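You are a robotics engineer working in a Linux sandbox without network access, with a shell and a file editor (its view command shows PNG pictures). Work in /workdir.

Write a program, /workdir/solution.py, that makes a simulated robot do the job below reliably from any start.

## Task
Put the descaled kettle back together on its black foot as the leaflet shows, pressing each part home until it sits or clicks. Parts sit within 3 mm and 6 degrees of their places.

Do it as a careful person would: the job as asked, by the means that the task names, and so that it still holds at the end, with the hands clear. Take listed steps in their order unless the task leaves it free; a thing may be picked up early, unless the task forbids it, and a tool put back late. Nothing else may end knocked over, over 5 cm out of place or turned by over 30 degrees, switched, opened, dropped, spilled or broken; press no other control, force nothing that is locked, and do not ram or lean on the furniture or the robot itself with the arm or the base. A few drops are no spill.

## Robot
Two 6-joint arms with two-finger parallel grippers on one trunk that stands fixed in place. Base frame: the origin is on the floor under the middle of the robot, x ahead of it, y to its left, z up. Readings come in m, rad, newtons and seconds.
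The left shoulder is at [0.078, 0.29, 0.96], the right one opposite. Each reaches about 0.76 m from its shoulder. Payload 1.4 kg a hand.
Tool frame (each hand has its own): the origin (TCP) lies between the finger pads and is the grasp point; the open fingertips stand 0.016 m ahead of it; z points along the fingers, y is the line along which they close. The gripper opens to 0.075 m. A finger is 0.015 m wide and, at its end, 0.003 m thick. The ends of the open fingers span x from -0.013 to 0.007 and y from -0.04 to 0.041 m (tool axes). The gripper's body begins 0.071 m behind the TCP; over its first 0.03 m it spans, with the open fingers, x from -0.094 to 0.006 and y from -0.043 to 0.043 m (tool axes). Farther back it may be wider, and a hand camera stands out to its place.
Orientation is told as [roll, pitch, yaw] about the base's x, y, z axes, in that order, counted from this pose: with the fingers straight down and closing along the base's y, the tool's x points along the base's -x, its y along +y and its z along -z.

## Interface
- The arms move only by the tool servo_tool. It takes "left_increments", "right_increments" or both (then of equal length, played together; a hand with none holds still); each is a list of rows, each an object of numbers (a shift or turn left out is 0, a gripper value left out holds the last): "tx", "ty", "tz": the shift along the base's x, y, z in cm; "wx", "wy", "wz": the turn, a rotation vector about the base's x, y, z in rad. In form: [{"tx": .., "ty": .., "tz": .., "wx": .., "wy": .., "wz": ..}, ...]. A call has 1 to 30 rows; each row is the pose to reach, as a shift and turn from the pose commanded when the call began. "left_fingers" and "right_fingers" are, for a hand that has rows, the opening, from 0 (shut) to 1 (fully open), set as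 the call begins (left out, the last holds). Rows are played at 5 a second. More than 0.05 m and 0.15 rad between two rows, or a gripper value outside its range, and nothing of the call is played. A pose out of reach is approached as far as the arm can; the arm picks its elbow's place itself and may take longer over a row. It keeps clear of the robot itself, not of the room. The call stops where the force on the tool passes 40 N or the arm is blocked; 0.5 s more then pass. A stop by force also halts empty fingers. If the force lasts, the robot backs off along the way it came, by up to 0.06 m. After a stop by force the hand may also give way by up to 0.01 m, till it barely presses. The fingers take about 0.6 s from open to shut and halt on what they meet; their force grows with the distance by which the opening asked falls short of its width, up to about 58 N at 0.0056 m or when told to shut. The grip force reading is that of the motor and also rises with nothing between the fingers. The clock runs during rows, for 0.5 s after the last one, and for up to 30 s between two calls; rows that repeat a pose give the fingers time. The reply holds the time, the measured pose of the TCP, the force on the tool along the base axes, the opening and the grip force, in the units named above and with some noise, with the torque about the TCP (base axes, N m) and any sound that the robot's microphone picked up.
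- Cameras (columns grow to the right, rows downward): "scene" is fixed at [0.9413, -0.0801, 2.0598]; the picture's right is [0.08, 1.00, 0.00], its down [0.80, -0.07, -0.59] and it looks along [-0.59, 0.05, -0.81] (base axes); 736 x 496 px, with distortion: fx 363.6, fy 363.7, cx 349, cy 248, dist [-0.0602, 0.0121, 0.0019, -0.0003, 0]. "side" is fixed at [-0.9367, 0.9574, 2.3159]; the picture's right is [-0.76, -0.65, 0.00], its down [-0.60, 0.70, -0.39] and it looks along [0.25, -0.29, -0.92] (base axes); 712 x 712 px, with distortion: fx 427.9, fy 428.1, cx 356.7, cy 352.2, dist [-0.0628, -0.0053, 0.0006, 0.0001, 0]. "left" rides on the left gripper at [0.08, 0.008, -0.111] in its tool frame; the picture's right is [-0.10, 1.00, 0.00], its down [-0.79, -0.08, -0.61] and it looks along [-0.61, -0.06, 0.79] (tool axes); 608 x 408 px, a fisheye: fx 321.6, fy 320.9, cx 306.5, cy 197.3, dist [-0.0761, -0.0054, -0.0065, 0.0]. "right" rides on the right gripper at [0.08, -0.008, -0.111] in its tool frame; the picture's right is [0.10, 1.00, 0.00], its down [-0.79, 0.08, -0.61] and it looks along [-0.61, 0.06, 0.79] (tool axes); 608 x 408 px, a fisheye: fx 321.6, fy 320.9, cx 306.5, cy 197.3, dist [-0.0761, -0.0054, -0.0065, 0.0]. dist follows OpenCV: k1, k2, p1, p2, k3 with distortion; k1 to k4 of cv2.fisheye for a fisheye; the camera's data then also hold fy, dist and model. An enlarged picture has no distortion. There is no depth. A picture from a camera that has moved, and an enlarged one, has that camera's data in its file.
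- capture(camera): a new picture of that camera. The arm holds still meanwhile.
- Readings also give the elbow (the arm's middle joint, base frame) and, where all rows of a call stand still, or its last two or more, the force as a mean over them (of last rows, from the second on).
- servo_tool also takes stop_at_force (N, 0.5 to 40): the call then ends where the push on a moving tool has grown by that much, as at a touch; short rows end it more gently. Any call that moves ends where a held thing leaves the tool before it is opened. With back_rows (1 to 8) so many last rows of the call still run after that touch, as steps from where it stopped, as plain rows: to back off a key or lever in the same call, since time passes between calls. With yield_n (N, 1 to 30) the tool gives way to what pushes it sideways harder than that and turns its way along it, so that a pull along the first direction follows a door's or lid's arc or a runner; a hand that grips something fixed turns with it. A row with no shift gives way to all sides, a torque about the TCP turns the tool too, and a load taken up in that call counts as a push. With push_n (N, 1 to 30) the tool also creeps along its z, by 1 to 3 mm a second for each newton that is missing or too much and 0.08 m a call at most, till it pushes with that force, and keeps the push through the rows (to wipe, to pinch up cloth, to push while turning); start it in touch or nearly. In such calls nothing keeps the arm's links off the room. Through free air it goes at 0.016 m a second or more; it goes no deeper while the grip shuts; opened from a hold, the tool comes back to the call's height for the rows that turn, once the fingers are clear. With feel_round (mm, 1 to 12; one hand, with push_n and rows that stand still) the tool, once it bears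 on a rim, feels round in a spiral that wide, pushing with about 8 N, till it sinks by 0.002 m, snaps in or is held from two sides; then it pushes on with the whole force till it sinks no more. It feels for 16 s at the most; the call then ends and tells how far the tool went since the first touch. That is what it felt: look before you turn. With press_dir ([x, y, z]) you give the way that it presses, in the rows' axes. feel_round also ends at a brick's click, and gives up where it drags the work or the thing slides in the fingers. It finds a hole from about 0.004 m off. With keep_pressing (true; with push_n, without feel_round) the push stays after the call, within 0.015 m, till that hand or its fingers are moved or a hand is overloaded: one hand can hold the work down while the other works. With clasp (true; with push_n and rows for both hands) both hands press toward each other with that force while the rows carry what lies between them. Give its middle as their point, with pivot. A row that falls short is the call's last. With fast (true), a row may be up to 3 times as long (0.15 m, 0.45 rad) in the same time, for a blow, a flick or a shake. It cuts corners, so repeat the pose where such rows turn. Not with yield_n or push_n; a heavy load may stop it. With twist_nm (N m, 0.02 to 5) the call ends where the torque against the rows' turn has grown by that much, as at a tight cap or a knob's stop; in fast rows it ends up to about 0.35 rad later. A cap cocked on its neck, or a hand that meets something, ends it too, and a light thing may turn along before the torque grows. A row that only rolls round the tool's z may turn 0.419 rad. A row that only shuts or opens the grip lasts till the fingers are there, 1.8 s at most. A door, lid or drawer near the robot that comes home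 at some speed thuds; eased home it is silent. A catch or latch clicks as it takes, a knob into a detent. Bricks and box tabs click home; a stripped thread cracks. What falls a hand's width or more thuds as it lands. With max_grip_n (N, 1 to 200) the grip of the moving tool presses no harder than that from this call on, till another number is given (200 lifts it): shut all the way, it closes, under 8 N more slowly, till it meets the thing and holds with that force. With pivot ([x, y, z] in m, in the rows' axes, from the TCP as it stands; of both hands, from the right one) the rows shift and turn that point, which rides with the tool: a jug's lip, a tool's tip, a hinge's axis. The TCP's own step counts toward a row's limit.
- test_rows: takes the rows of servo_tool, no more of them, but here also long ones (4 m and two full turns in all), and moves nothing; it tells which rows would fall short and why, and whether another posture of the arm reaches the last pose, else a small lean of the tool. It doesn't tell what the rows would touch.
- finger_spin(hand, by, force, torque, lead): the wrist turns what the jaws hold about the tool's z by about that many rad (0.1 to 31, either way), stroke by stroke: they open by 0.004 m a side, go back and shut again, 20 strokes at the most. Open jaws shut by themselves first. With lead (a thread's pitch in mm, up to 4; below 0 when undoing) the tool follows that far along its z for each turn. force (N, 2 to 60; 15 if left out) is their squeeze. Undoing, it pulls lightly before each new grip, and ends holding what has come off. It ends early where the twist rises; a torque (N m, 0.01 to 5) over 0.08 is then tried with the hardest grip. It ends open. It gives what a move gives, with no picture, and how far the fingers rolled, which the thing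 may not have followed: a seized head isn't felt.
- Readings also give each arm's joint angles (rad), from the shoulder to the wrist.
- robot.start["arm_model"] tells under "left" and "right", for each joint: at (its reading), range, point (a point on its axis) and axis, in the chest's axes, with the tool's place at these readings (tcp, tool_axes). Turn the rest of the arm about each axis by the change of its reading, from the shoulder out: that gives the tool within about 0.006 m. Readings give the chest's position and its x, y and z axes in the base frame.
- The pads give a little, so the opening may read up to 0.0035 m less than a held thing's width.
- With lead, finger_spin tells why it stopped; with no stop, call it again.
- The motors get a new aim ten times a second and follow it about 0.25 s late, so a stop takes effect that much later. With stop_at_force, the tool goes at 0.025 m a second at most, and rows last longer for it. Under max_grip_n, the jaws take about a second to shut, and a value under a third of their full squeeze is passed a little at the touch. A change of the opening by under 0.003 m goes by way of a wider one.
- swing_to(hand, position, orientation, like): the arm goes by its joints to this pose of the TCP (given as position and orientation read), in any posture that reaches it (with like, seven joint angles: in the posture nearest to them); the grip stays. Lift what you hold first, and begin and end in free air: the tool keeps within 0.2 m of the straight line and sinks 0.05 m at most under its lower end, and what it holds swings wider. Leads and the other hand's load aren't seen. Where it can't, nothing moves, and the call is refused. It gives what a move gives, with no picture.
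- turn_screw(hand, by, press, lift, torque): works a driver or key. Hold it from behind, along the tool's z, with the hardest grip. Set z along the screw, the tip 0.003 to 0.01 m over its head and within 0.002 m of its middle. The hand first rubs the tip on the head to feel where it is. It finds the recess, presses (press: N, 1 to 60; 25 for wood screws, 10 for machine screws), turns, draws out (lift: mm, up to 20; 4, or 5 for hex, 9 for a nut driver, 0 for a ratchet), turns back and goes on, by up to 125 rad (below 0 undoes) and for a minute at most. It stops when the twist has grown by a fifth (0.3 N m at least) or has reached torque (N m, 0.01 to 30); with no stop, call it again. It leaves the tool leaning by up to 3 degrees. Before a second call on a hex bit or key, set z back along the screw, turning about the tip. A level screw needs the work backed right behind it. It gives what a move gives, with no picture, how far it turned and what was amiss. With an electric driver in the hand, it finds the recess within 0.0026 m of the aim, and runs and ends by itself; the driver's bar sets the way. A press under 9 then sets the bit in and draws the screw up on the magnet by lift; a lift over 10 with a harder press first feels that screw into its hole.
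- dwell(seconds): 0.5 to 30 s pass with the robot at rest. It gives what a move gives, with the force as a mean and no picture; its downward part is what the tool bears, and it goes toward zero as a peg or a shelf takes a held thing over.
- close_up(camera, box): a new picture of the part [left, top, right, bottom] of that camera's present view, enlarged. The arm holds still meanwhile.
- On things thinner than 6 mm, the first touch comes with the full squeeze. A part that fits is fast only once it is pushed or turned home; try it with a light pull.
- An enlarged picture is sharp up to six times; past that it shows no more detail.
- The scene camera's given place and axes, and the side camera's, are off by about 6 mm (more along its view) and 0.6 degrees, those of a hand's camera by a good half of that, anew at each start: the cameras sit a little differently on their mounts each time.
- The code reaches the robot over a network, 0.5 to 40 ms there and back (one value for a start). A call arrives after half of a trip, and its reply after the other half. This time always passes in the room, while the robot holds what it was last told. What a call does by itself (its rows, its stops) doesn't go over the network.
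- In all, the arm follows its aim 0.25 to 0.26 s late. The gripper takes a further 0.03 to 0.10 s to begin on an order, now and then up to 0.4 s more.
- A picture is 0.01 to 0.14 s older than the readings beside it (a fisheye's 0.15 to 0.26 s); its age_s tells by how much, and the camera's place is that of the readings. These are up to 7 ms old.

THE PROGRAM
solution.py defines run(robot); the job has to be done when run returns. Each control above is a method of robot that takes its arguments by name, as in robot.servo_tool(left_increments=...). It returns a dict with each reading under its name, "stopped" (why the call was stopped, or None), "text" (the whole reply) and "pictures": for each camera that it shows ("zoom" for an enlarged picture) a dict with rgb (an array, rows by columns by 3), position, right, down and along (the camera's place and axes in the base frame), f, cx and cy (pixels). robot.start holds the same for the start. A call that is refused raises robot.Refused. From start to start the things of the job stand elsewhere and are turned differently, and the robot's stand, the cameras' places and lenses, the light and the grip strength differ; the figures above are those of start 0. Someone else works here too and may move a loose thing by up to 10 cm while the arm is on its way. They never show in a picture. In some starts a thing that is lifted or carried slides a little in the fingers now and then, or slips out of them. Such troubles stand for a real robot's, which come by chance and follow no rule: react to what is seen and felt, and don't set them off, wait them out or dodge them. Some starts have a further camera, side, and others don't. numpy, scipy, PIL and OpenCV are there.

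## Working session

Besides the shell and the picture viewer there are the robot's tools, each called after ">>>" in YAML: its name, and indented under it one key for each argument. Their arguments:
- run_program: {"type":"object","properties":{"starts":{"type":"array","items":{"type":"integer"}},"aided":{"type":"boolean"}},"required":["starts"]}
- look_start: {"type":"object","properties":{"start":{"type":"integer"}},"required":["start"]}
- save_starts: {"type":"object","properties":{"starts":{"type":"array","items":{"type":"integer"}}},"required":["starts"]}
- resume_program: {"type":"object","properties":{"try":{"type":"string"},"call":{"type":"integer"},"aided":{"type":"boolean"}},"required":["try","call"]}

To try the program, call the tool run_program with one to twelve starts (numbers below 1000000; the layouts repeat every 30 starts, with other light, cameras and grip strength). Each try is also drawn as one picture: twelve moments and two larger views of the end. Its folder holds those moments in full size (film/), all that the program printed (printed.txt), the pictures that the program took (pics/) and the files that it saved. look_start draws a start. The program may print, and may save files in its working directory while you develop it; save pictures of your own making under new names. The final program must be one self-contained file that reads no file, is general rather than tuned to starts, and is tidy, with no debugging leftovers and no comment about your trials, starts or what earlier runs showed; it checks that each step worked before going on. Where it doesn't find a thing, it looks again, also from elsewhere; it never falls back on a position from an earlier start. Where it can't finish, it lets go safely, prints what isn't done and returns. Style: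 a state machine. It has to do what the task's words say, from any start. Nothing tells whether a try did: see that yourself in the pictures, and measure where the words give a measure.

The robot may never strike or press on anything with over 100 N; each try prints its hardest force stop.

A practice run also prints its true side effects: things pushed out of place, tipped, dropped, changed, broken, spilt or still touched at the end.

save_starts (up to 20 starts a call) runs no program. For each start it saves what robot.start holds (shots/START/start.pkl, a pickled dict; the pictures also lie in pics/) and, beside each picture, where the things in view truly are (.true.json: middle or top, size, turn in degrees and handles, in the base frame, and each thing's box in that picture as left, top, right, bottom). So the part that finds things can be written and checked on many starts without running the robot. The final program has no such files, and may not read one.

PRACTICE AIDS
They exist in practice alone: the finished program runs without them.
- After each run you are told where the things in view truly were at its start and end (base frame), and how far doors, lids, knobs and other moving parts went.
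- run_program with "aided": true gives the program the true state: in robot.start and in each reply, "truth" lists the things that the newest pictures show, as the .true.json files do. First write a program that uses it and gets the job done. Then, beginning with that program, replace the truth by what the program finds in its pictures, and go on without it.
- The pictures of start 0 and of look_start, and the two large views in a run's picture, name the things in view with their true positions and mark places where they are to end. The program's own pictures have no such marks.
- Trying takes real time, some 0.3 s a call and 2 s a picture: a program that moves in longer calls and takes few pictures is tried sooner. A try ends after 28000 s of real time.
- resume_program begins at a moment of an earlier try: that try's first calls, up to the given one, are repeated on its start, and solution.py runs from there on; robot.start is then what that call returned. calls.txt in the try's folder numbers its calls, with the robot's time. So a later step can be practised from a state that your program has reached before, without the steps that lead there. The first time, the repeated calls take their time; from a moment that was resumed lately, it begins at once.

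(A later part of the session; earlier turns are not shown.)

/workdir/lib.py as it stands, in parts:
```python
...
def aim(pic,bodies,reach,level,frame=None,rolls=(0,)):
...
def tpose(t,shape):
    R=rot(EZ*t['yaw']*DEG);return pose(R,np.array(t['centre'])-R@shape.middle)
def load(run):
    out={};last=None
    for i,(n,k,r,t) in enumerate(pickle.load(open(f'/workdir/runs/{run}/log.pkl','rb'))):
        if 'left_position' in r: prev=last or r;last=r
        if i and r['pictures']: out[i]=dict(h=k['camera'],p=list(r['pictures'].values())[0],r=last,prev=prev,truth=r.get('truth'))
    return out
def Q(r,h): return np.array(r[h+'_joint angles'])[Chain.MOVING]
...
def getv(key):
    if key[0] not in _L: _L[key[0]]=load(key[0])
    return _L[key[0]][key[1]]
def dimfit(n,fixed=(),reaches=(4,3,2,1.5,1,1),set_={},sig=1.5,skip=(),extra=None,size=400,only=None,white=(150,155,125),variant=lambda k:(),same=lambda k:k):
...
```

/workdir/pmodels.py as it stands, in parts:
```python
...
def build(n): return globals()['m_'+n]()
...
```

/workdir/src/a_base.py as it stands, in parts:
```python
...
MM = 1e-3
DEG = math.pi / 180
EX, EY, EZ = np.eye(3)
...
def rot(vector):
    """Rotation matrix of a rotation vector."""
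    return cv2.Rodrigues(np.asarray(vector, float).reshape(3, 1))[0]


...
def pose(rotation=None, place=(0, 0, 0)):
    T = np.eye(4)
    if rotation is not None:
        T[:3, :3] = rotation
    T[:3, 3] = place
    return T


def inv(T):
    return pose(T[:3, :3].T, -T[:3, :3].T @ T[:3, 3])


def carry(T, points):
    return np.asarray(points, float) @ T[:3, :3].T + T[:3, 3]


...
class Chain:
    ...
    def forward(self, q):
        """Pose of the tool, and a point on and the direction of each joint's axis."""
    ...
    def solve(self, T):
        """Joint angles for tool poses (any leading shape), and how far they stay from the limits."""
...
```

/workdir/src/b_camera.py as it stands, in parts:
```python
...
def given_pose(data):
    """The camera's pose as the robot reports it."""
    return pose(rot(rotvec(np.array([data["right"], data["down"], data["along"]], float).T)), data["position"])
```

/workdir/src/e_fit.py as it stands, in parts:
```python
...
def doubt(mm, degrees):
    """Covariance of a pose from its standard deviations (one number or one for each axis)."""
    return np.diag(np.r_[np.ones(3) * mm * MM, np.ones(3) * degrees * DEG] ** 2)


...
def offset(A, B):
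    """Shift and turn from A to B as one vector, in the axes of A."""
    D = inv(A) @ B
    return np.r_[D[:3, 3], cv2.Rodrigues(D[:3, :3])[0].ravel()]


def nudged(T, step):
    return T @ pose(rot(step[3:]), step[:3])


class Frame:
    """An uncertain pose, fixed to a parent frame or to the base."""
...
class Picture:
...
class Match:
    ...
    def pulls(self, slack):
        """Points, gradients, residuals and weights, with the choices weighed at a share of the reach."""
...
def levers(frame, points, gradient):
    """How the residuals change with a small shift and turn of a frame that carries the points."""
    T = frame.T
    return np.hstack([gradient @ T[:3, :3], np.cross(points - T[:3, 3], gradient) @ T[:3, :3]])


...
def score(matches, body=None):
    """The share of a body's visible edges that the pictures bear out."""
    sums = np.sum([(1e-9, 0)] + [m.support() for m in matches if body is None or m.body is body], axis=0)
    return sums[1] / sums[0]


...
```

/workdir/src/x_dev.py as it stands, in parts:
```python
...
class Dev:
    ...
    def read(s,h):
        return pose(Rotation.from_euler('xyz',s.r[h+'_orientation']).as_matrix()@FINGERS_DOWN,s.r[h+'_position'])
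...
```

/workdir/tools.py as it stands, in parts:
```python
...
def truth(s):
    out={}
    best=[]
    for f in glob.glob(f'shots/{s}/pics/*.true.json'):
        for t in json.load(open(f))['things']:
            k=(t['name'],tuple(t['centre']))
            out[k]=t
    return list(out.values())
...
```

View /tmp/a.png

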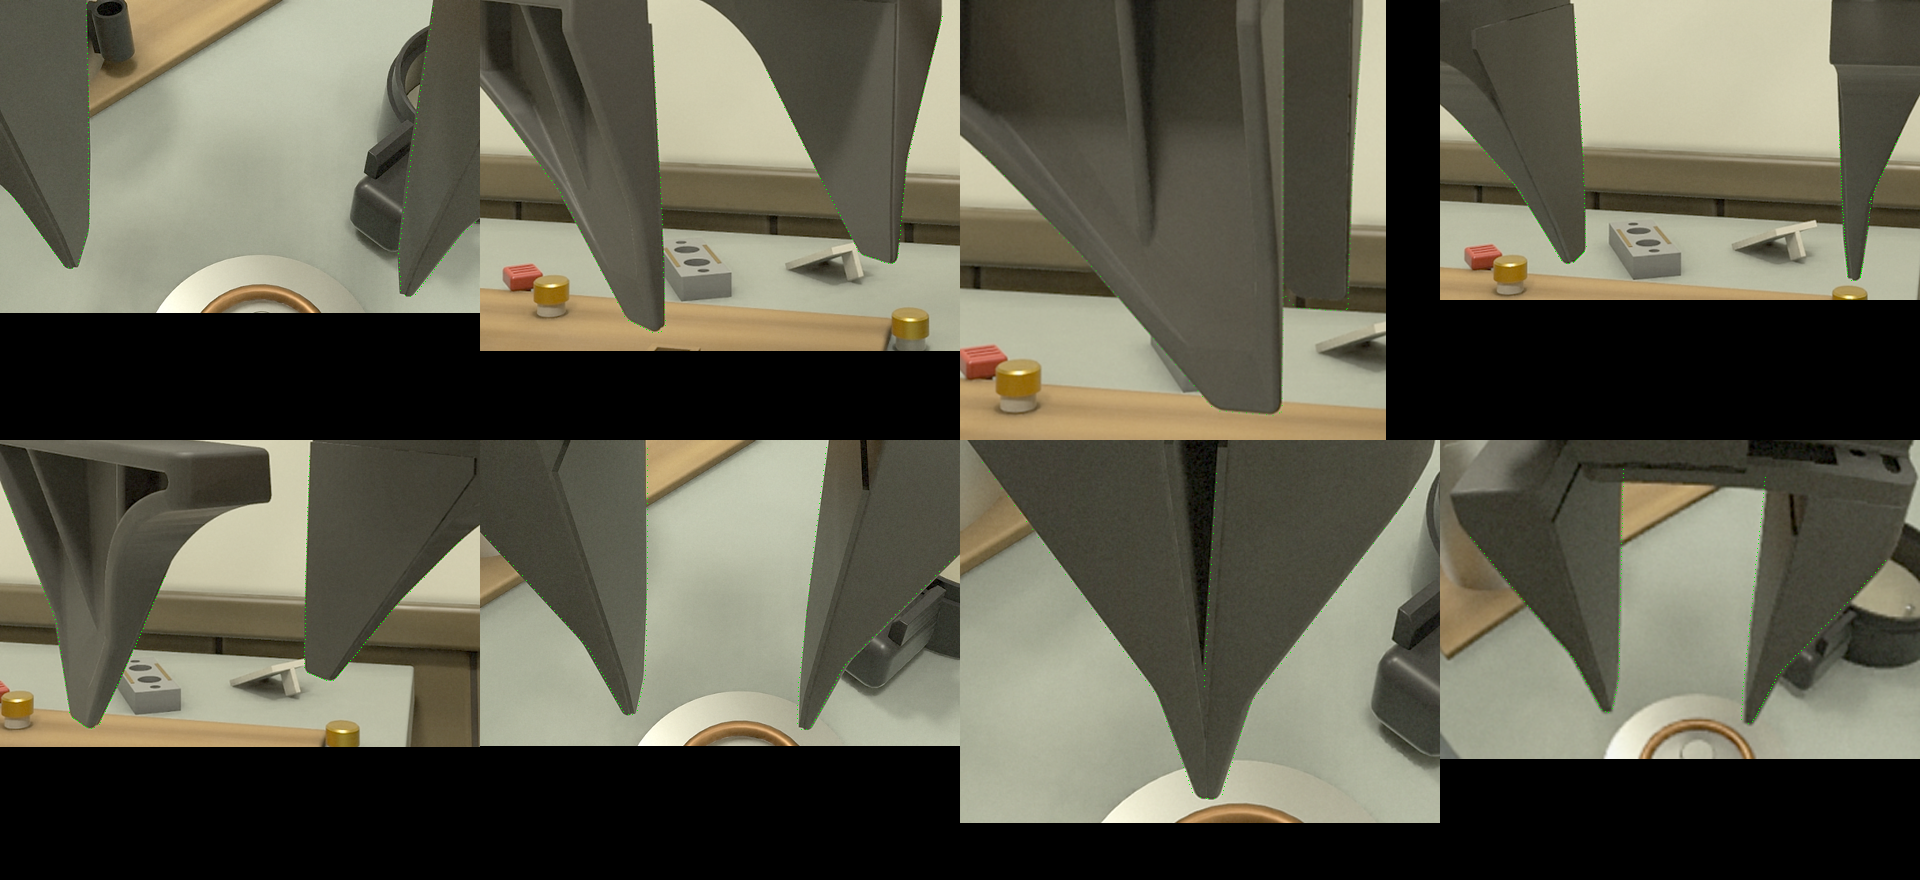

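```bash
cd /workdir; cat > /tmp/t.py <<'E'
exec(open('/workdir/lib.py').read())
V['grip'].update(f0=7,f1=7,f2=7,b0=-5.2,b1=-27.7)
own=build('grip')
def extra(k,p):
    v=getv(k);h=v['h']
    return [Frame(inv(given_pose(v['p']))@ch[h].forward(Q(v['r'],h))[0],p.frame,shape=own)]
kw=dict(reaches=(2.5,1.5,1,.7,.7),extra=extra)
dimfit('jug',['h','py'],set_=dict(h=125,lx=102,s0=-46.5,s1=-41.5,g0=12),**kw)
dimfit('foot',['R','b1','cz'],set_=dict(b1=0.3,cz=50,cb=45,zs=36.5,zt=46,zl=37,zf=11,pz=25,tz=35,tr=6),**kw)
dimfit('lid',['R','c','h'],set_=dict(c=1.2,h=30,z2=13,z1=11,z0=8,zf=5,bz=17),**kw)
dimfit('seal',['R','h'],set_=dict(h=18,b=2,bz=1.8),**kw)
dimfit('plate',['R','b','h'],set_=dict(t=2,h=26,b=1,tz=6),**kw)
E
python3 /tmp/t.py
cat > camtruth.py <<'E'
exec(open('/workdir/lib.py').read())
own=build('grip');S={n:build(n) for n in NAMES.values()}
offs={0:([1.3,.44,0,-1.3,-.37,-1.35],[-2.29,.3,1.38,2.09,-.43,1.57]),4:([-1.36,.18,.81,-.14,-.43,-.94],[1.33,.32,.36,-2.88,2.2,2.57]),6:([-1.21,.76,1.42,1.23,-2.14,-3.85],[-.32,.64,1.4,.08,-.48,-.83])}
out={}
for s in (0,4,6):
    B=[Frame(tpose(t,S[NAMES[t['name']]]),None,doubt(.4,(.02,.02,.4)),S[NAMES[t['name']]]) for t in truth(s) if t['tilt']==0 and t['name'] in NAMES]
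    pri=[b.local for b in B];vs=list(load(f'004_start{s}').values())
    for v in vs:
        h=v['h'];q=Q(v['r'],h);X=inv(ch[h].forward(q)[0])@given_pose(v['p'])
        v['pic']=pic=Picture(v['p'],Frame(ch[h].forward(q+np.array(offs[s][h=='right'])*DEG)[0]@X,None,doubt(10,3)),(150,155,125));v['X']=X
        v['own']=Frame(inv(X),pic.frame,shape=own)
        aim(pic,B,24,1,rolls=(-2,0,2))
    for it in range(3):
        for v in vs:
            pic=v['pic'];m,C=fit([pic],B,B+[v['own']],[pic.frame],[8,4,2] if it==0 else [2]);v['C']=C;v['sc']=score(m);v['m']=m
        for b,p0 in zip(B,pri):
            H=np.linalg.inv(b.covariance);g=H@offset(p0,b.local)
            for v in vs:
                for m in v['m']:
                    if m.body is b and v['sc']>.55:
                        pts,gr,res,w=m.pulls(.15);J=levers(b,pts,gr);H=H+(J.T*w)@J;g=g+J.T@(w*res)
            b.local=nudged(b.local,-np.linalg.solve(H,g))
    print(s,np.percentile([v['sc'] for v in vs],[0,10,25,50,90]))
    out[s]=[dict(h=v['h'],q=Q(v['r'],v['h']),dq=Q(v['r'],v['h'])-Q(v['prev'],v['h']),T=v['pic'].frame.T,C=v['C'],X=v['X']) for v in vs if v['sc']>.55]
pickle.dump(out,open('camtruth.pkl','wb'))
E
python3 camtruth.py
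cat > fiterr.py <<'E'
exec(open('/workdir/lib.py').read())
from scipy.optimize import least_squares
def grav(c,q):
    T,P,A=c.forward(q)
    ms=[(1,1.3,(P[1]+P[2])/2),(2,1.0,(P[2]+P[3])/2),(3,0.45,(P[3]+P[4])/2),(4,0.4,P[5]),(5,0.65,carry(T,[-0.04,0,-0.09]))]
    return np.array([sum(A[j]@np.cross(p-P[j],-9.81*m*EZ) for l,m,p in ms if l>=j) for j in range(6)])
for s,VV in pickle.load(open('camtruth.pkl','rb')).items():
 for h in ('left','right'):
  W=[v for v in VV if v['h']==h];c=ch[h]
  for v in W: v['g']=grav(c,v['q']);v['L']=np.linalg.cholesky(np.linalg.inv(v['C']+doubt(.3,.05))).T
  feats={'none':lambda v:[],'g':lambda v:[v['g']],'dir+g':lambda v:[np.sign(v['dq']),v['g']],'dir+g+sg':lambda v:[np.sign(v['dq']),v['g'],np.tanh(v['g']/.1)],'dir+g+q':lambda v:[np.sign(v['dq']),v['g'],v['q']-[0,.5,1.2,1.1,1.57,0]]}
  for nm,ff in feats.items():
    k=len(ff(W[0]));N=12+6*k
    for v in W:v['f']=np.array(ff(v)).reshape(k,6)
    def e(y): return np.array([offset(v['T'],c.forward(v['q']+(y[:6]+(y[12:].reshape(k,6)*v['f']).sum(0))*DEG)[0]@v['X']@pose(rot(y[9:12]*DEG),y[6:9]*MM)) for v in W])
    def f(y): return np.r_[np.concatenate([v['L']@r for v,r in zip(W,e(y))]),y*([.3]*6+[.3]*3+[3]*3+[1]*6*k)]
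    r=least_squares(f,np.zeros(N),max_nfev=12,loss='soft_l1',f_scale=2)
    print(s,h,nm,len(W),'%.0f'%r.cost,np.median(np.abs(e(r.x)),0)*1.48/np.r_[[MM]*3,[DEG]*3],*([r.x[12:]] if nm=='dir+g' else []))
E
python3 fiterr.py
```

```text
jug R=57.06 r=55.55 sp=3.98 sw=0.42 lx=100.12 ly=7.71 l0=-0.26 l1=14.96 lh=95.11 lr=4.30 ux=79.94 uy=9.89 u0=88.12 u1=103.08 uh=71.10 ur=4.29 rr=2.63 gy=-70.00 gR=9.92 gr=7.89 g0=13.58 g1=43.85 px=38.10 pR=8.95 pr=6.83 p0=39.64 p1=69.89 f0=-49.33 f1=-38.63 s0=-46.75 s1=-41.28 fy=26.02 fi=13.23 fs=17.76 fz=97.88 fb=61.46 ft=68.08 | 2:0.77 4:0.75 6:0.73 10:0.69 12:0.76 15:0.73 18:0.74
foot zs=35.64 r1=54.66 zt=46.46 r2=52.81 zl=36.22 r3=48.24 zf=10.70 py=31.29 pr=2.71 pz=24.47 pb=0.99 tx=101.29 ty=15.83 tz=35.67 tr=12.35 c0=61.82 c1=87.79 ci=8.69 co=15.90 cb=44.91 cj=11.49 | 28:0.71 30:0.70 32:0.75 35:0.75
lid r0=53.40 z0=11.81 z1=12.01 r2=55.09 z2=11.93 r3=48.99 zf=4.00 br=11.02 bz=15.98 pr=6.97 | 53:0.66 55:0.69
seal r=46.57 b=0.84 bz=1.30 | 20:0.99 22:0.88
plate t=2.95 r=8.94 tR=28.99 tr=3.49 tz=6.45 | 24:0.76 26:0.78
0 [0.32 0.65 0.67 0.7  0.74]
4 [0.66 0.69 0.7  0.72 0.76]
6 [0.61 0.64 0.66 0.68 0.73]
0 left none 22 223 [2.7  2.11 1.   0.21 0.37 0.2 ]
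0 left g 22 187 [2.48 1.62 1.08 0.2  0.37 0.2 ]
0 left dir+g 22 178 [2.64 1.47 1.39 0.15 0.34 0.19] [-0.03  0.06  0.01 -0.05 -0.04 -0.07  0.    0.06 -0.2   0.32  0.84  0.28]
0 left dir+g+sg 22 172 [2.16 1.55 1.38 0.2  0.34 0.19]
0 left dir+g+q 22 157 [2.12 1.49 1.12 0.23 0.42 0.18]
0 right none 24 686 [2.64 2.3  2.7  0.27 0.42 0.16]
0 right g 24 645 [2.55 2.11 2.51 0.2  0.39 0.18]
0 right dir+g 24 469 [3.27 2.37 1.73 0.27 0.18 0.21] [-0.28 -0.28 -0.3  -0.02  0.1  -0.02  0.   -0.05  0.61 -0.13  1.95  0.58]
0 right dir+g+sg 24 491 [3.14 2.03 2.07 0.34 0.18 0.2 ]
0 right dir+g+q 24 392 [2.6  2.11 1.44 0.29 0.22 0.32]
4 left none 24 273 [1.52 1.44 0.85 0.32 0.28 0.23]
4 left g 24 259 [1.73 1.72 0.88 0.28 0.26 0.13]
4 left dir+g 24 191 [1.82 1.21 0.68 0.27 0.26 0.18] [-0.15 -0.02 -0.03 -0.05 -0.09 -0.07  0.    0.01  0.07  0.23 -0.04 -0.38]
4 left dir+g+sg 24 201 [2.2  1.25 0.87 0.29 0.33 0.19]
4 left dir+g+q 24 190 [1.73 1.13 0.75 0.26 0.27 0.16]
4 right none 24 390 [3.49 3.52 2.01 0.28 0.45 0.22]
4 right g 24 318 [2.2  2.98 1.96 0.28 0.21 0.17]
4 right dir+g 24 339 [1.91 2.73 2.07 0.34 0.16 0.26] [ 0.02 -0.03  0.02  0.01 -0.1  -0.05 -0.    0.18  0.06  0.44  1.41  0.04]
4 right dir+g+sg 24 366 [1.83 2.81 2.25 0.44 0.23 0.23]
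4 right dir+g+q 24 177 [2.57 2.43 1.16 0.38 0.29 0.12]
6 left none 24 754 [2.83 2.98 2.35 0.31 0.41 0.18]
6 left g 24 670 [2.36 2.95 2.18 0.33 0.29 0.19]
6 left dir+g 24 548 [2.89 3.71 1.8  0.48 0.22 0.29] [-0.26  0.02 -0.01 -0.11 -0.08 -0.04 -0.   -0.09  0.6  -0.36 -1.58  0.75]
6 left dir+g+sg 24 613 [2.5  3.72 1.45 0.34 0.25 0.32]
6 left dir+g+q 24 544 [2.49 4.19 1.49 0.5  0.19 0.35]
6 right none 24 415 [1.57 1.   1.11 0.22 0.37 0.17]
6 right g 24 401 [1.58 0.96 1.04 0.13 0.4  0.13]
6 right dir+g 24 252 [1.29 0.76 0.54 0.18 0.2  0.2 ] [-0.27 -0.07 -0.11 -0.02  0.06 -0.04  0.   -0.02  0.42 -0.44  0.72  0.77]
6 right dir+g+sg 24 243 [1.53 0.83 0.5  0.13 0.2  0.16]
6 right dir+g+q 24 190 [1.21 0.91 0.73 0.14 0.13 0.25]
```

```bash
cd /workdir && ls -la . src runs && wc -l src/*.py *.py
```

```text
.:
total 208
drwxr-xr-x  7 agent agent   4096 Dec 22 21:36 .
drwxr-xr-x 22 root  root    4096 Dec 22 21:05 ..
-rw-r--r--  1 agent agent 116554 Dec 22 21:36 camtruth.pkl
-rw-r--r--  1 agent agent   1660 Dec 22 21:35 camtruth.py
-rw-r--r--  1 agent agent   2930 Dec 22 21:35 dims.json
-rw-r--r--  1 agent agent   1396 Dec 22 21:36 fiterr.py
-rw-r--r--  1 agent agent   4866 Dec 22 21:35 lib.py
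drwxr-xr-x  2 agent agent   4096 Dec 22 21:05 pics
-rw-r--r--  1 agent agent   6520 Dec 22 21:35 pmodels.py
drwxr-xr-x  9 agent agent   4096 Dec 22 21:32 runs
-rw-r--r--  1 agent agent   3417 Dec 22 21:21 sfm.py
drwxr-xr-x 22 agent agent   4096 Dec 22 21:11 shots
-rw-r--r--  1 agent agent  13405 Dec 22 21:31 solution.py
drwxr-xr-x  2 agent agent   4096 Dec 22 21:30 src
drwxr-xr-x  3 agent agent   4096 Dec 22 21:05 start0
-rw-r--r--  1 agent agent   1485 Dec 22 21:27 tools.py
-rw-r--r--  1 agent agent   6646 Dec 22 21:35 views.pkl

runs:
total 36
drwxr-xr-x 9 agent agent 4096 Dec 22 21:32 .
drwxr-xr-x 7 agent agent 4096 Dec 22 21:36 ..
drwxr-xr-x 4 agent agent 4096 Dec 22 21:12 002_start0
drwxr-xr-x 4 agent agent 4096 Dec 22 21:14 003_start3
drwxr-xr-x 4 agent agent 4096 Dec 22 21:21 004_start0
drwxr-xr-x 4 agent agent 4096 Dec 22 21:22 004_start4
drwxr-xr-x 4 agent agent 4096 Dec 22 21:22 004_start6
drwxr-xr-x 4 agent agent 4096 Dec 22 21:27 005_start0
drwxr-xr-x 4 agent agent 4096 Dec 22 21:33 006_start0

src:
total 64
drwxr-xr-x 2 agent agent  4096 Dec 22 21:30 .
drwxr-xr-x 7 agent agent  4096 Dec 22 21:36 ..
-rw-r--r-- 1 agent agent  5323 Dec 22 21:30 a_base.py
-rw-r--r-- 1 agent agent  2258 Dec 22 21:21 b_camera.py
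-rw-r--r-- 1 agent agent 12537 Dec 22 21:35 c_shape.py
-rw-r--r-- 1 agent agent  1521 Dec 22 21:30 d_parts.py
-rw-r--r-- 1 agent agent 13442 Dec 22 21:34 e_fit.py
-rw-r--r-- 1 agent agent  4322 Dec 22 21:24 x_dev.py
  148 src/a_base.py
   54 src/b_camera.py
  225 src/c_shape.py
   36 src/d_parts.py
  268 src/e_fit.py
   76 src/x_dev.py
   25 camtruth.py
   18 fiterr.py
   77 lib.py
   96 pmodels.py
   57 sfm.py
  307 solution.py
   31 tools.py
 1418 total
```

```bash
cd /workdir && cat src/a_base.py src/b_camera.py src/c_shape.py
```

```text
import itertools
import math

import cv2
import numpy as np
from scipy import linalg, ndimage
from scipy.spatial import ConvexHull, cKDTree
from scipy.spatial.transform import Rotation

MM = 1e-3
DEG = math.pi / 180
EX, EY, EZ = np.eye(3)
FINGERS_DOWN = np.diag([-1.0, 1.0, -1.0])


# ---------------------------------------------------------------- geometry

def unit(v):
    v = np.asarray(v, float)
    return v / (np.linalg.norm(v, axis=-1, keepdims=True) + 1e-15)


def norm(v):
    return float(np.linalg.norm(v))


def rot(vector):
    """Rotation matrix of a rotation vector."""
    return cv2.Rodrigues(np.asarray(vector, float).reshape(3, 1))[0]


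def rotvec(matrix):
    return Rotation.from_matrix(matrix[..., :3, :3]).as_rotvec()


def pose(rotation=None, place=(0, 0, 0)):
    T = np.eye(4)
    if rotation is not None:
        T[:3, :3] = rotation
    T[:3, 3] = place
    return T


def inv(T):
    return pose(T[:3, :3].T, -T[:3, :3].T @ T[:3, 3])


def carry(T, points):
    return np.asarray(points, float) @ T[:3, :3].T + T[:3, 3]


def shifted(T, shift):
    return pose(T[:3, :3], T[:3, 3] + shift)


def turned(T, vector, about=None):
    """T turned by a rotation vector of the base frame about a point (its own origin by default)."""
    about = T[:3, 3] if about is None else np.asarray(about)
    R = rot(vector)
    return pose(R @ T[:3, :3], about + R @ (T[:3, 3] - about))


def gap(A, B):
    """Shift and turn, in the base frame, that lead from pose A to pose B."""
    return B[:3, 3] - A[:3, 3], rotvec(B[:3, :3] @ A[:3, :3].T)


def blend(A, B, share):
    shift, turn = gap(A, B)
    return pose(rot(turn * share) @ A[:3, :3], A[:3, 3] + shift * share)


def swing(a, b):
    """The shortest rotation vector that takes direction a to direction b."""
    a, b = unit(a), unit(b)
    axis = np.cross(a, b)
    if norm(axis) < 1e-9 and a @ b < 0:
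        return math.pi * unit(np.cross(a, EX if abs(a[0]) < 0.9 else EY))
    return unit(axis) * math.atan2(norm(axis), a @ b)


def wrap(angle):
    return (angle + math.pi) % (2 * math.pi) - math.pi


def skew(v):
    v = np.asarray(v, float)
    S = np.zeros(v.shape[:-1] + (3, 3))
    S[..., 2, 1], S[..., 0, 2], S[..., 1, 0] = v[..., 0], v[..., 1], v[..., 2]
    return S - np.swapaxes(S, -1, -2)


# -------------------------------------------------------------- kinematics

class Chain:
    """One arm: a yaw joint, three parallel pitch joints and a two-joint wrist."""

    MOVING = [0, 1, 3, 4, 5, 6]
    SQUARE = np.array([0, 0, 1, 1, 1, 0]) * math.pi / 2

    def __init__(self, model, chest):
        self.limits = np.array(model["range"], float)[self.MOVING]
        self.points = np.array(model["point"], float)[self.MOVING] + chest
        self.axes = unit(np.array(model["axis"], float)[self.MOVING])
        self.zero = np.array(model["at"], float)[self.MOVING]
        self.tool = pose(rot(rotvec(np.array(model["tool_axes"], float).T)), np.array(model["tcp"]) + chest)
        self.tool, self.points, axes = self.forward(self.SQUARE)
        self.tool[:3, :3] = FINGERS_DOWN
        self.axes, self.zero = np.round(axes), self.SQUARE
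        self.signs = self.axes.sum(1)
        self.wrist = np.array([self.points[5, 0], self.points[5, 1], self.points[4, 2]])

    def forward(self, q):
        """Pose of the tool, and a point on and the direction of each joint's axis."""
        T, points, axes = np.eye(4), [], []
        for point, axis, angle in zip(self.points, self.axes, q - self.zero):
            points.append(carry(T, point))
            axes.append(T[:3, :3] @ axis)
            R = rot(axis * angle)
            T = T @ pose(R, point - R @ point)
        return T @ self.tool, np.array(points), np.array(axes)

    def jacobian(self, q):
        T, points, axes = self.forward(q)
        return np.vstack([np.cross(axes, T[:3, 3] - points).T, axes.T])

    def solve(self, T):
        """Joint angles for tool poses (any leading shape), and how far they stay from the limits."""
        R = T[..., :3, :3]
        wrist = T[..., :3, 3] + R @ carry(inv(self.tool), self.wrist) - self.points[0]
        yaw = np.arctan2(wrist[..., 1], wrist[..., 0])
        c, s = np.cos(yaw)[..., None], np.sin(yaw)[..., None]
        out, side, up = c * R[..., 0, :] + s * R[..., 1, :], c * R[..., 1, :] - s * R[..., 0, :], R[..., 2, :]
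        lean = np.arcsin(np.clip(side[..., 2], -1, 1))
        pitch = np.arctan2(-out[..., 2], -up[..., 2])
        roll = np.arctan2(-side[..., 0], side[..., 1])
        drop = self.points[3, 2] - self.wrist[2]
        shoulder, upper, fore = np.diff(self.points[:4], axis=0)[:, [0, 2]]
        r = np.hypot(wrist[..., 0], wrist[..., 1]) + drop * np.sin(pitch) - shoulder[0]
        h = wrist[..., 2] + drop * np.cos(pitch) - shoulder[1]
        a, b = norm(upper), norm(fore)
        cosine = (r * r + h * h - a * a - b * b) / (2 * a * b)
        bend = np.arccos(np.clip(cosine, -1, 1))
        first = np.arctan2(r, h) - np.arctan2(b * np.sin(bend), a + b * np.cos(bend))
        second = bend - math.atan2(*fore)
        q = self.zero + self.signs * np.stack([yaw, first, second, pitch - first - second, lean, roll], -1)
        margin = np.minimum(q - self.limits[:, 0], self.limits[:, 1] - q).min(-1)
        return q, np.minimum(margin, bend - 0.3 - np.maximum(cosine - 1, 0))


# ----------------------------------------------------------------- cameras

class Lens:
    """Maps between a camera's own frame (right, down, along) and its pixels."""

    def __init__(self, data):
        self.focal = np.array([data["f"], data.get("fy", data["f"])], float)
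        self.centre = np.array([data["cx"], data["cy"]], float)
        self.model = data.get("model")
        self.dist = np.array(data.get("dist", np.zeros(5)), float)
        self.size = np.array(data["rgb"].shape[1::-1])

    def _fisheye(self, angle):
        k, t = self.dist, angle * angle
        return 1 + t * (k[0] + t * (k[1] + t * (k[2] + t * k[3])))

    def _radial(self, p):
        k1, k2, p1, p2, k3 = self.dist
        x, y = p[..., 0], p[..., 1]
        r = np.minimum(x * x + y * y, 2.5)
        return np.stack([x * k + 2 * p1 * x * y + p2 * (r + 2 * x * x),
                         y * k + 2 * p2 * x * y + p1 * (r + 2 * y * y)], -1)

    def pixels(self, points):
        if self.model == "fisheye":
            r = np.hypot(points[..., 0], points[..., 1]) + 1e-12
            angle = np.arctan2(r, points[..., 2])
            flat = points[..., :2] * (angle * self._fisheye(np.minimum(angle, 1.3)) / r)[..., None]
        else:
            flat = points[..., :2] / np.maximum(points[..., 2:], 1e-4)
            if self.model:
                flat = self._radial(flat)
        return flat * self.focal + self.centre

    def rays(self, pixels):
        seen = (np.asarray(pixels, float) - self.centre) / self.focal
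        if self.model == "fisheye":
            r = np.linalg.norm(seen, axis=-1, keepdims=True) + 1e-12
            angle = r
            for _ in range(12):
                angle = r / self._fisheye(np.minimum(angle, 1.3))
            return np.concatenate([seen / r * np.sin(angle), np.cos(angle)], -1)
        flat = seen
        for _ in range(12 if self.model else 0):
            flat = flat + seen - self._radial(flat)
        return unit(np.concatenate([flat, np.ones_like(flat[..., :1])], -1))


def given_pose(data):
    """The camera's pose as the robot reports it."""
    return pose(rot(rotvec(np.array([data["right"], data["down"], data["along"]], float).T)), data["position"])


# ------------------------------------------------------------------ shapes

def spread(length, step):
    """Evenly spaced shares of a length, none at its ends."""
    count = max(1, round(length / step + 0.013))
    return (np.arange(count) + 0.5) / count


def spokes(angles):
    return np.stack([np.cos(angles), np.sin(angles), np.zeros_like(angles)], -1)


class Shape:
    """A rigid body put together, in millimetres, from turned and convex pieces.

    It knows its edges (for matching with pictures), points on its skin (for colour and
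    clearance) and which lines of sight it blocks. An edge sample is a point on a core line,
    a rounding radius about that line, and the wedge of directions that the skin faces there.
    """

    OUTLINE, CREASE, MARK = range(3)

    def __init__(self, step):
        self.step = step
        self.solids, self._edges, self._skin = [], [], []

    def _edge(self, points, tangent, one, other, length, paint, kind=CREASE, radius=0.0):
        facing = unit(np.asarray(one) + other)
        columns = [points * MM, tangent, facing, (facing * one).sum(-1, keepdims=True), np.reshape(radius, (-1, 1)) * MM,
                   [length * MM / len(points), kind, PAINT_NAMES.index(paint), len(self.solids)]]
        self._edges.append(np.hstack([np.broadcast_to(c, (len(points), np.shape(c)[-1])) for c in columns]))

    def _line(self, a, b, one, other, paint, kind=CREASE, radius=0.0):
        length = norm(b - a)
        self._edge(a + np.outer(spread(length, self.step), b - a), unit(b - a), one, other, length, paint, kind, radius)

    def _cover(self, points, normals, paint):
        tags = np.broadcast_to([PAINT_NAMES.index(paint), len(self.solids)], (len(points), 2))
        self._skin.append(np.hstack([points * MM, np.broadcast_to(normals, points.shape), tags]))

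    def _round(self, radius, step):
        return spokes(spread(2 * math.pi * radius, min(step, radius / 3)) * 2 * math.pi)

    def lathe(self, paint, profile, at=(0, 0), smooth=False):
        """A turned piece; its (radius, height) profile runs with the material on its left."""
        profile, centre = np.array(profile, float), np.array([*at, 0.0])
        run = np.diff(profile, axis=0)
        normals = unit(run[:, ::-1] * [1, -1])
        closed = np.allclose(profile[0], profile[-1])
        for i in range(0 if closed else 1, len(run)):
            r, z = profile[i]
            out = self._round(r, self.step)
            one, other = (out * n[0] + EZ * n[1] for n in (normals[i - 1], normals[i]))
            self._edge(centre + out * r + EZ * z, np.cross(EZ, out), one, other, 2 * math.pi * r, paint,
                       self.OUTLINE if smooth else self.CREASE)
        for start, along, normal in zip(profile, run, normals):
            if normal[0] > 0.9 and not smooth:
                r, z = (start + np.outer(spread(norm(along), self.step), along)).T
                for one, other in ((EX, EY), (EY, -EX), (-EX, -EY), (-EY, EX)):
                    self._edge(centre + np.outer(z, EZ), EZ, one, other, norm(along), paint, self.OUTLINE, r)
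            for r, z in start + np.outer(spread(norm(along), 1.5 * self.step), along):
                out = self._round(r, self.step * min(6, max(1.5, 2.2 * self.step / norm(along))))
                self._cover(centre + out * r + EZ * z, out * normal[0] + EZ * normal[1], paint)
        low, high = profile[:, 1].min(), profile[:, 1].max()
        self.solids.append((self._meets_lathe, (centre * MM, profile * MM), (centre + EZ * (low + high) / 2) * MM,
                            math.hypot(profile[:, 0].max(), (high - low) / 2) * MM))
        return self

    def rod(self, paint, radius, low, high, at=(0, 0), bevels=(0, 0)):
        below = [(radius - bevels[0], low)] * (bevels[0] > 0) + [(radius, low + bevels[0])]
        above = [(radius, high - bevels[1])] + [(radius - bevels[1], high)] * (bevels[1] > 0)
        return self.lathe(paint, [(0, low)] + below + above + [(0, high)], at)

    def hull(self, paint, corners, rounding=0.0):
        """The convex hull of some corners, grown by a rounding radius."""
        corners = np.array(corners, float)
        planes = ConvexHull(corners).equations
        planes = planes[np.unique(np.round(planes[:, :3], 2) + 0.0, axis=0, return_index=True)[1]]
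        touching = np.abs(corners @ planes[:, :3].T + planes[:, 3]) < 0.02
        normals = list(planes[:, :3])
        for i, j in itertools.combinations(range(len(planes)), 2):
            ends = corners[touching[:, i] & touching[:, j]]
            if len(ends) == 2:
                one, other = planes[i, :3], planes[j, :3]
                self._line(*ends, one, other, paint, self.OUTLINE if rounding or one @ other > 0.9 else self.CREASE, rounding)
                ridge = ends[0] + np.outer(spread(norm(ends[1] - ends[0]), 1.5 * self.step), ends[1] - ends[0])
                self._cover(ridge + unit(one + other) * rounding, unit(one + other), paint)
                normals += [unit(one + other)] * (rounding > 0)
        for plane, touch in zip(planes, touching.T):
            face = corners[touch]
            u = unit(face[1] - face[0])
            axes = np.array([u, np.cross(plane[:3], u)])
            flat = (face - face[0]) @ axes.T
            ticks = [low + spread(size, 1.5 * self.step) * size for low, size in zip(flat.min(0), np.ptp(flat, axis=0))]
            grid = face[0] + np.stack(np.meshgrid(*ticks), -1).reshape(-1, 2) @ axes
            grid = grid[(grid @ planes[:, :3].T + planes[:, 3]).max(1) < 0.02]
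            self._cover(grid + plane[:3] * rounding, plane[:3], paint)
        normals, middle = np.array(normals), corners.mean(0)
        self.solids.append((self._meets_hull, (normals, ((corners @ normals.T).max(0) + rounding) * MM), middle * MM,
                            (np.linalg.norm(corners - middle, axis=1).max() + rounding) * MM))
        return self

    def box(self, paint, x, y, z, rounding=0.0):
        spans = [(min(span) + rounding, max(span) - rounding) for span in (x, y, z)]
        return self.hull(paint, list(itertools.product(*spans)), rounding)

    def mark(self, paint, corners, normal):
        """A convex patch of another colour, or a hole, on a flat face."""
        corners, normal = np.array(corners, float), np.asarray(normal, float)
        if np.cross(corners[1] - corners[0], corners[2] - corners[1]) @ normal < 0:
            corners = corners[::-1]
        skin = np.vstack(self._skin)
        inside = np.abs((skin[:, :3] / MM - corners[0]) @ normal) < 0.8
        for a, b in zip(corners, np.roll(corners, -1, 0)):
            self._line(a, b, normal, normal, paint, self.MARK)
            self._edges[-1][:, -1] = -1
            inside &= (skin[:, :3] / MM - a) @ np.cross(normal, b - a) > 0
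        skin[inside, 6] = PAINT_NAMES.index(paint)
        self._skin = [skin]
        return self

    def bore(self, radius, centre, normal=EZ):
        return self.mark("hole", centre + spokes(np.arange(24) * math.pi / 12) * radius / math.cos(math.pi / 24), normal)

    def patch(self, paint, x, y, z):
        return self.mark(paint, [(x[0], y[0], z), (x[1], y[0], z), (x[1], y[1], z), (x[0], y[1], z)], EZ)

    def keep_edges(self, test):
        """Drop the edges so far for which a test of their place (mm) and direction fails."""
        edges = np.vstack(self._edges)
        self._edges = [edges[test(edges[:, :3] / MM, edges[:, 3:6])]]
        return self

    def finish(self, warp=None):
        edges, skin = np.vstack(self._edges), np.vstack(self._skin)
        if warp:
            edges[:, 3:6] = unit(warp(edges[:, :3] + edges[:, 3:6] * 1e-5) - warp(edges[:, :3]))
            edges[:, :3], skin[:, :3] = warp(edges[:, :3]), warp(skin[:, :3])
        self.core, self.tangent, self.facing = edges[:, :3], edges[:, 3:6], edges[:, 6:9]
        self.wedge, self.rounding, self.length = edges[:, 9:12].T
        self.kind, self.paint, self.owner = edges[:, 12:].T.astype(int)
        self.rank = np.arange(len(edges)) * 0.6180339887 % 1
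        self.skin, self.normal = skin[:, :3], skin[:, 3:6]
        self.skin_paint, self.skin_owner = skin[:, 6:].T.astype(int)
        self.skin_rank = np.arange(len(skin)) * 0.6180339887 % 1
        self.middle = (self.skin.min(0) + self.skin.max(0)) / 2
        self.radius = np.linalg.norm(self.skin - self.middle, axis=1).max()
        return self

    @staticmethod
    def _meets_hull(data, eye, rays, reach):
        normals, offsets = data
        rate = rays @ normals.T
        at = (offsets - normals @ eye) / np.where(np.abs(rate) < 1e-12, 1e-12, rate)
        enter, leave = np.where(rate < 0, at, 0).max(1), np.where(rate < 0, np.inf, at).min(1)
        return (enter < leave) & (enter < reach)

    @staticmethod
    def _meets_lathe(data, eye, rays, reach):
        centre, profile = data
        eye = eye - centre
        (r0, z0), (r1, z1) = profile[:-1].T, profile[1:].T
        flat = np.abs(z1 - z0) < 1e-6
        aa, ab, bb = (rays[:, :2] ** 2).sum(1)[:, None], (rays[:, :2] @ eye[:2])[:, None], eye[:2] @ eye[:2]
        rise, reach = rays[:, 2:] + 1e-12, reach[:, None]
        at = (z0[flat] - eye[2]) / rise
        square = (aa * at + 2 * ab) * at + bb
        hit = ((at > 0) & (at < reach) & ((square - r0[flat] ** 2) * (square - r1[flat] ** 2) < 0)).any(1)
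        r0, z0, r1, z1 = r0[~flat], z0[~flat], r1[~flat], z1[~flat]
        slope = (r1 - r0) / (z1 - z0)
        base, grow = r0 + slope * (eye[2] - z0), slope * rise
        a, b, c = aa - grow ** 2 + 1e-15, ab - base * grow, bb - base ** 2
        square = b * b - a * c
        root = np.sqrt(np.maximum(square, 0))
        for at in ((-b - root) / a, (-b + root) / a):
            z = eye[2] + at * rise
            hit |= ((square > 0) & (at > 0) & (at < reach) & ((z - z0) * (z - z1) < 0)).any(1)
        return hit

    def hides(self, eye, points, owners=None, slack=0.4 * MM):
        """Which points (own frame) the body hides from the eye."""
        rays = points - eye
        reach = np.linalg.norm(rays, axis=1)
        rays = rays / reach[:, None]
        hidden = np.zeros(len(points), bool)
        for index, (meets, data, middle, radius) in enumerate(self.solids):
            ahead = rays @ (middle - eye)
            near = ~hidden & (norm(middle - eye) ** 2 - ahead ** 2 < radius ** 2) & (ahead - radius < reach)
            if owners is not None and meets is self._meets_hull:
                near &= owners != index
            if near.any():
                hidden[near] = meets(data, eye, rays[near], reach[near] - slack)
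        return hidden

    def contour(self, eye, index):
        """Where edge samples lie as seen from the eye, their outward direction, and whether they show."""
        core, tangent, facing, wedge = self.core[index], self.tangent[index], self.facing[index], self.wedge[index]
        sight = eye - core
        sight -= tangent * (sight * tangent).sum(1, keepdims=True)
        distance = np.linalg.norm(sight, axis=1, keepdims=True) + 1e-12
        sight /= distance
        across = np.cross(tangent, sight)
        mark = self.kind[index] == self.MARK
        across[((across * facing).sum(1) < 0) & ~mark] *= -1
        sine = np.minimum(self.rounding[index, None] / distance, 1)
        outward = across * np.sqrt(1 - sine ** 2) + sight * sine
        outline = ((outward * facing).sum(1) >= wedge) & (sine[:, 0] < 1) & ~mark
        frontal = (sight * facing).sum(1) > np.sqrt(np.maximum(1 - wedge ** 2, 0.01))
        return core + outward * self.rounding[index, None], outward, outline, outline | (frontal & (self.kind[index] != self.OUTLINE))

    def edges_from(self, eye, spacing):
        """Edge samples, about a spacing apart, that the eye sees: index, place, outward direction, is outline."""
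        index = np.flatnonzero(self.rank < self.length / spacing)
        points, outward, outline, shows = self.contour(eye, index)
        lifted = points + 0.08 * MM * np.where(outline[:, None], outward, self.facing[index])
        shows[shows] = ~self.hides(eye, lifted[shows], self.owner[index][shows])
        return index[shows], points[shows], outward[shows], outline[shows]

    def skin_from(self, eye, count):
        """Indices of skin points, out of about so many, that face the eye unhidden."""
        index = np.flatnonzero(self.skin_rank < count / len(self.skin))
        index = index[(unit(eye - self.skin[index]) * self.normal[index]).sum(1) > 0.25]
        return index[~self.hides(eye, self.skin[index], self.skin_owner[index])]
```

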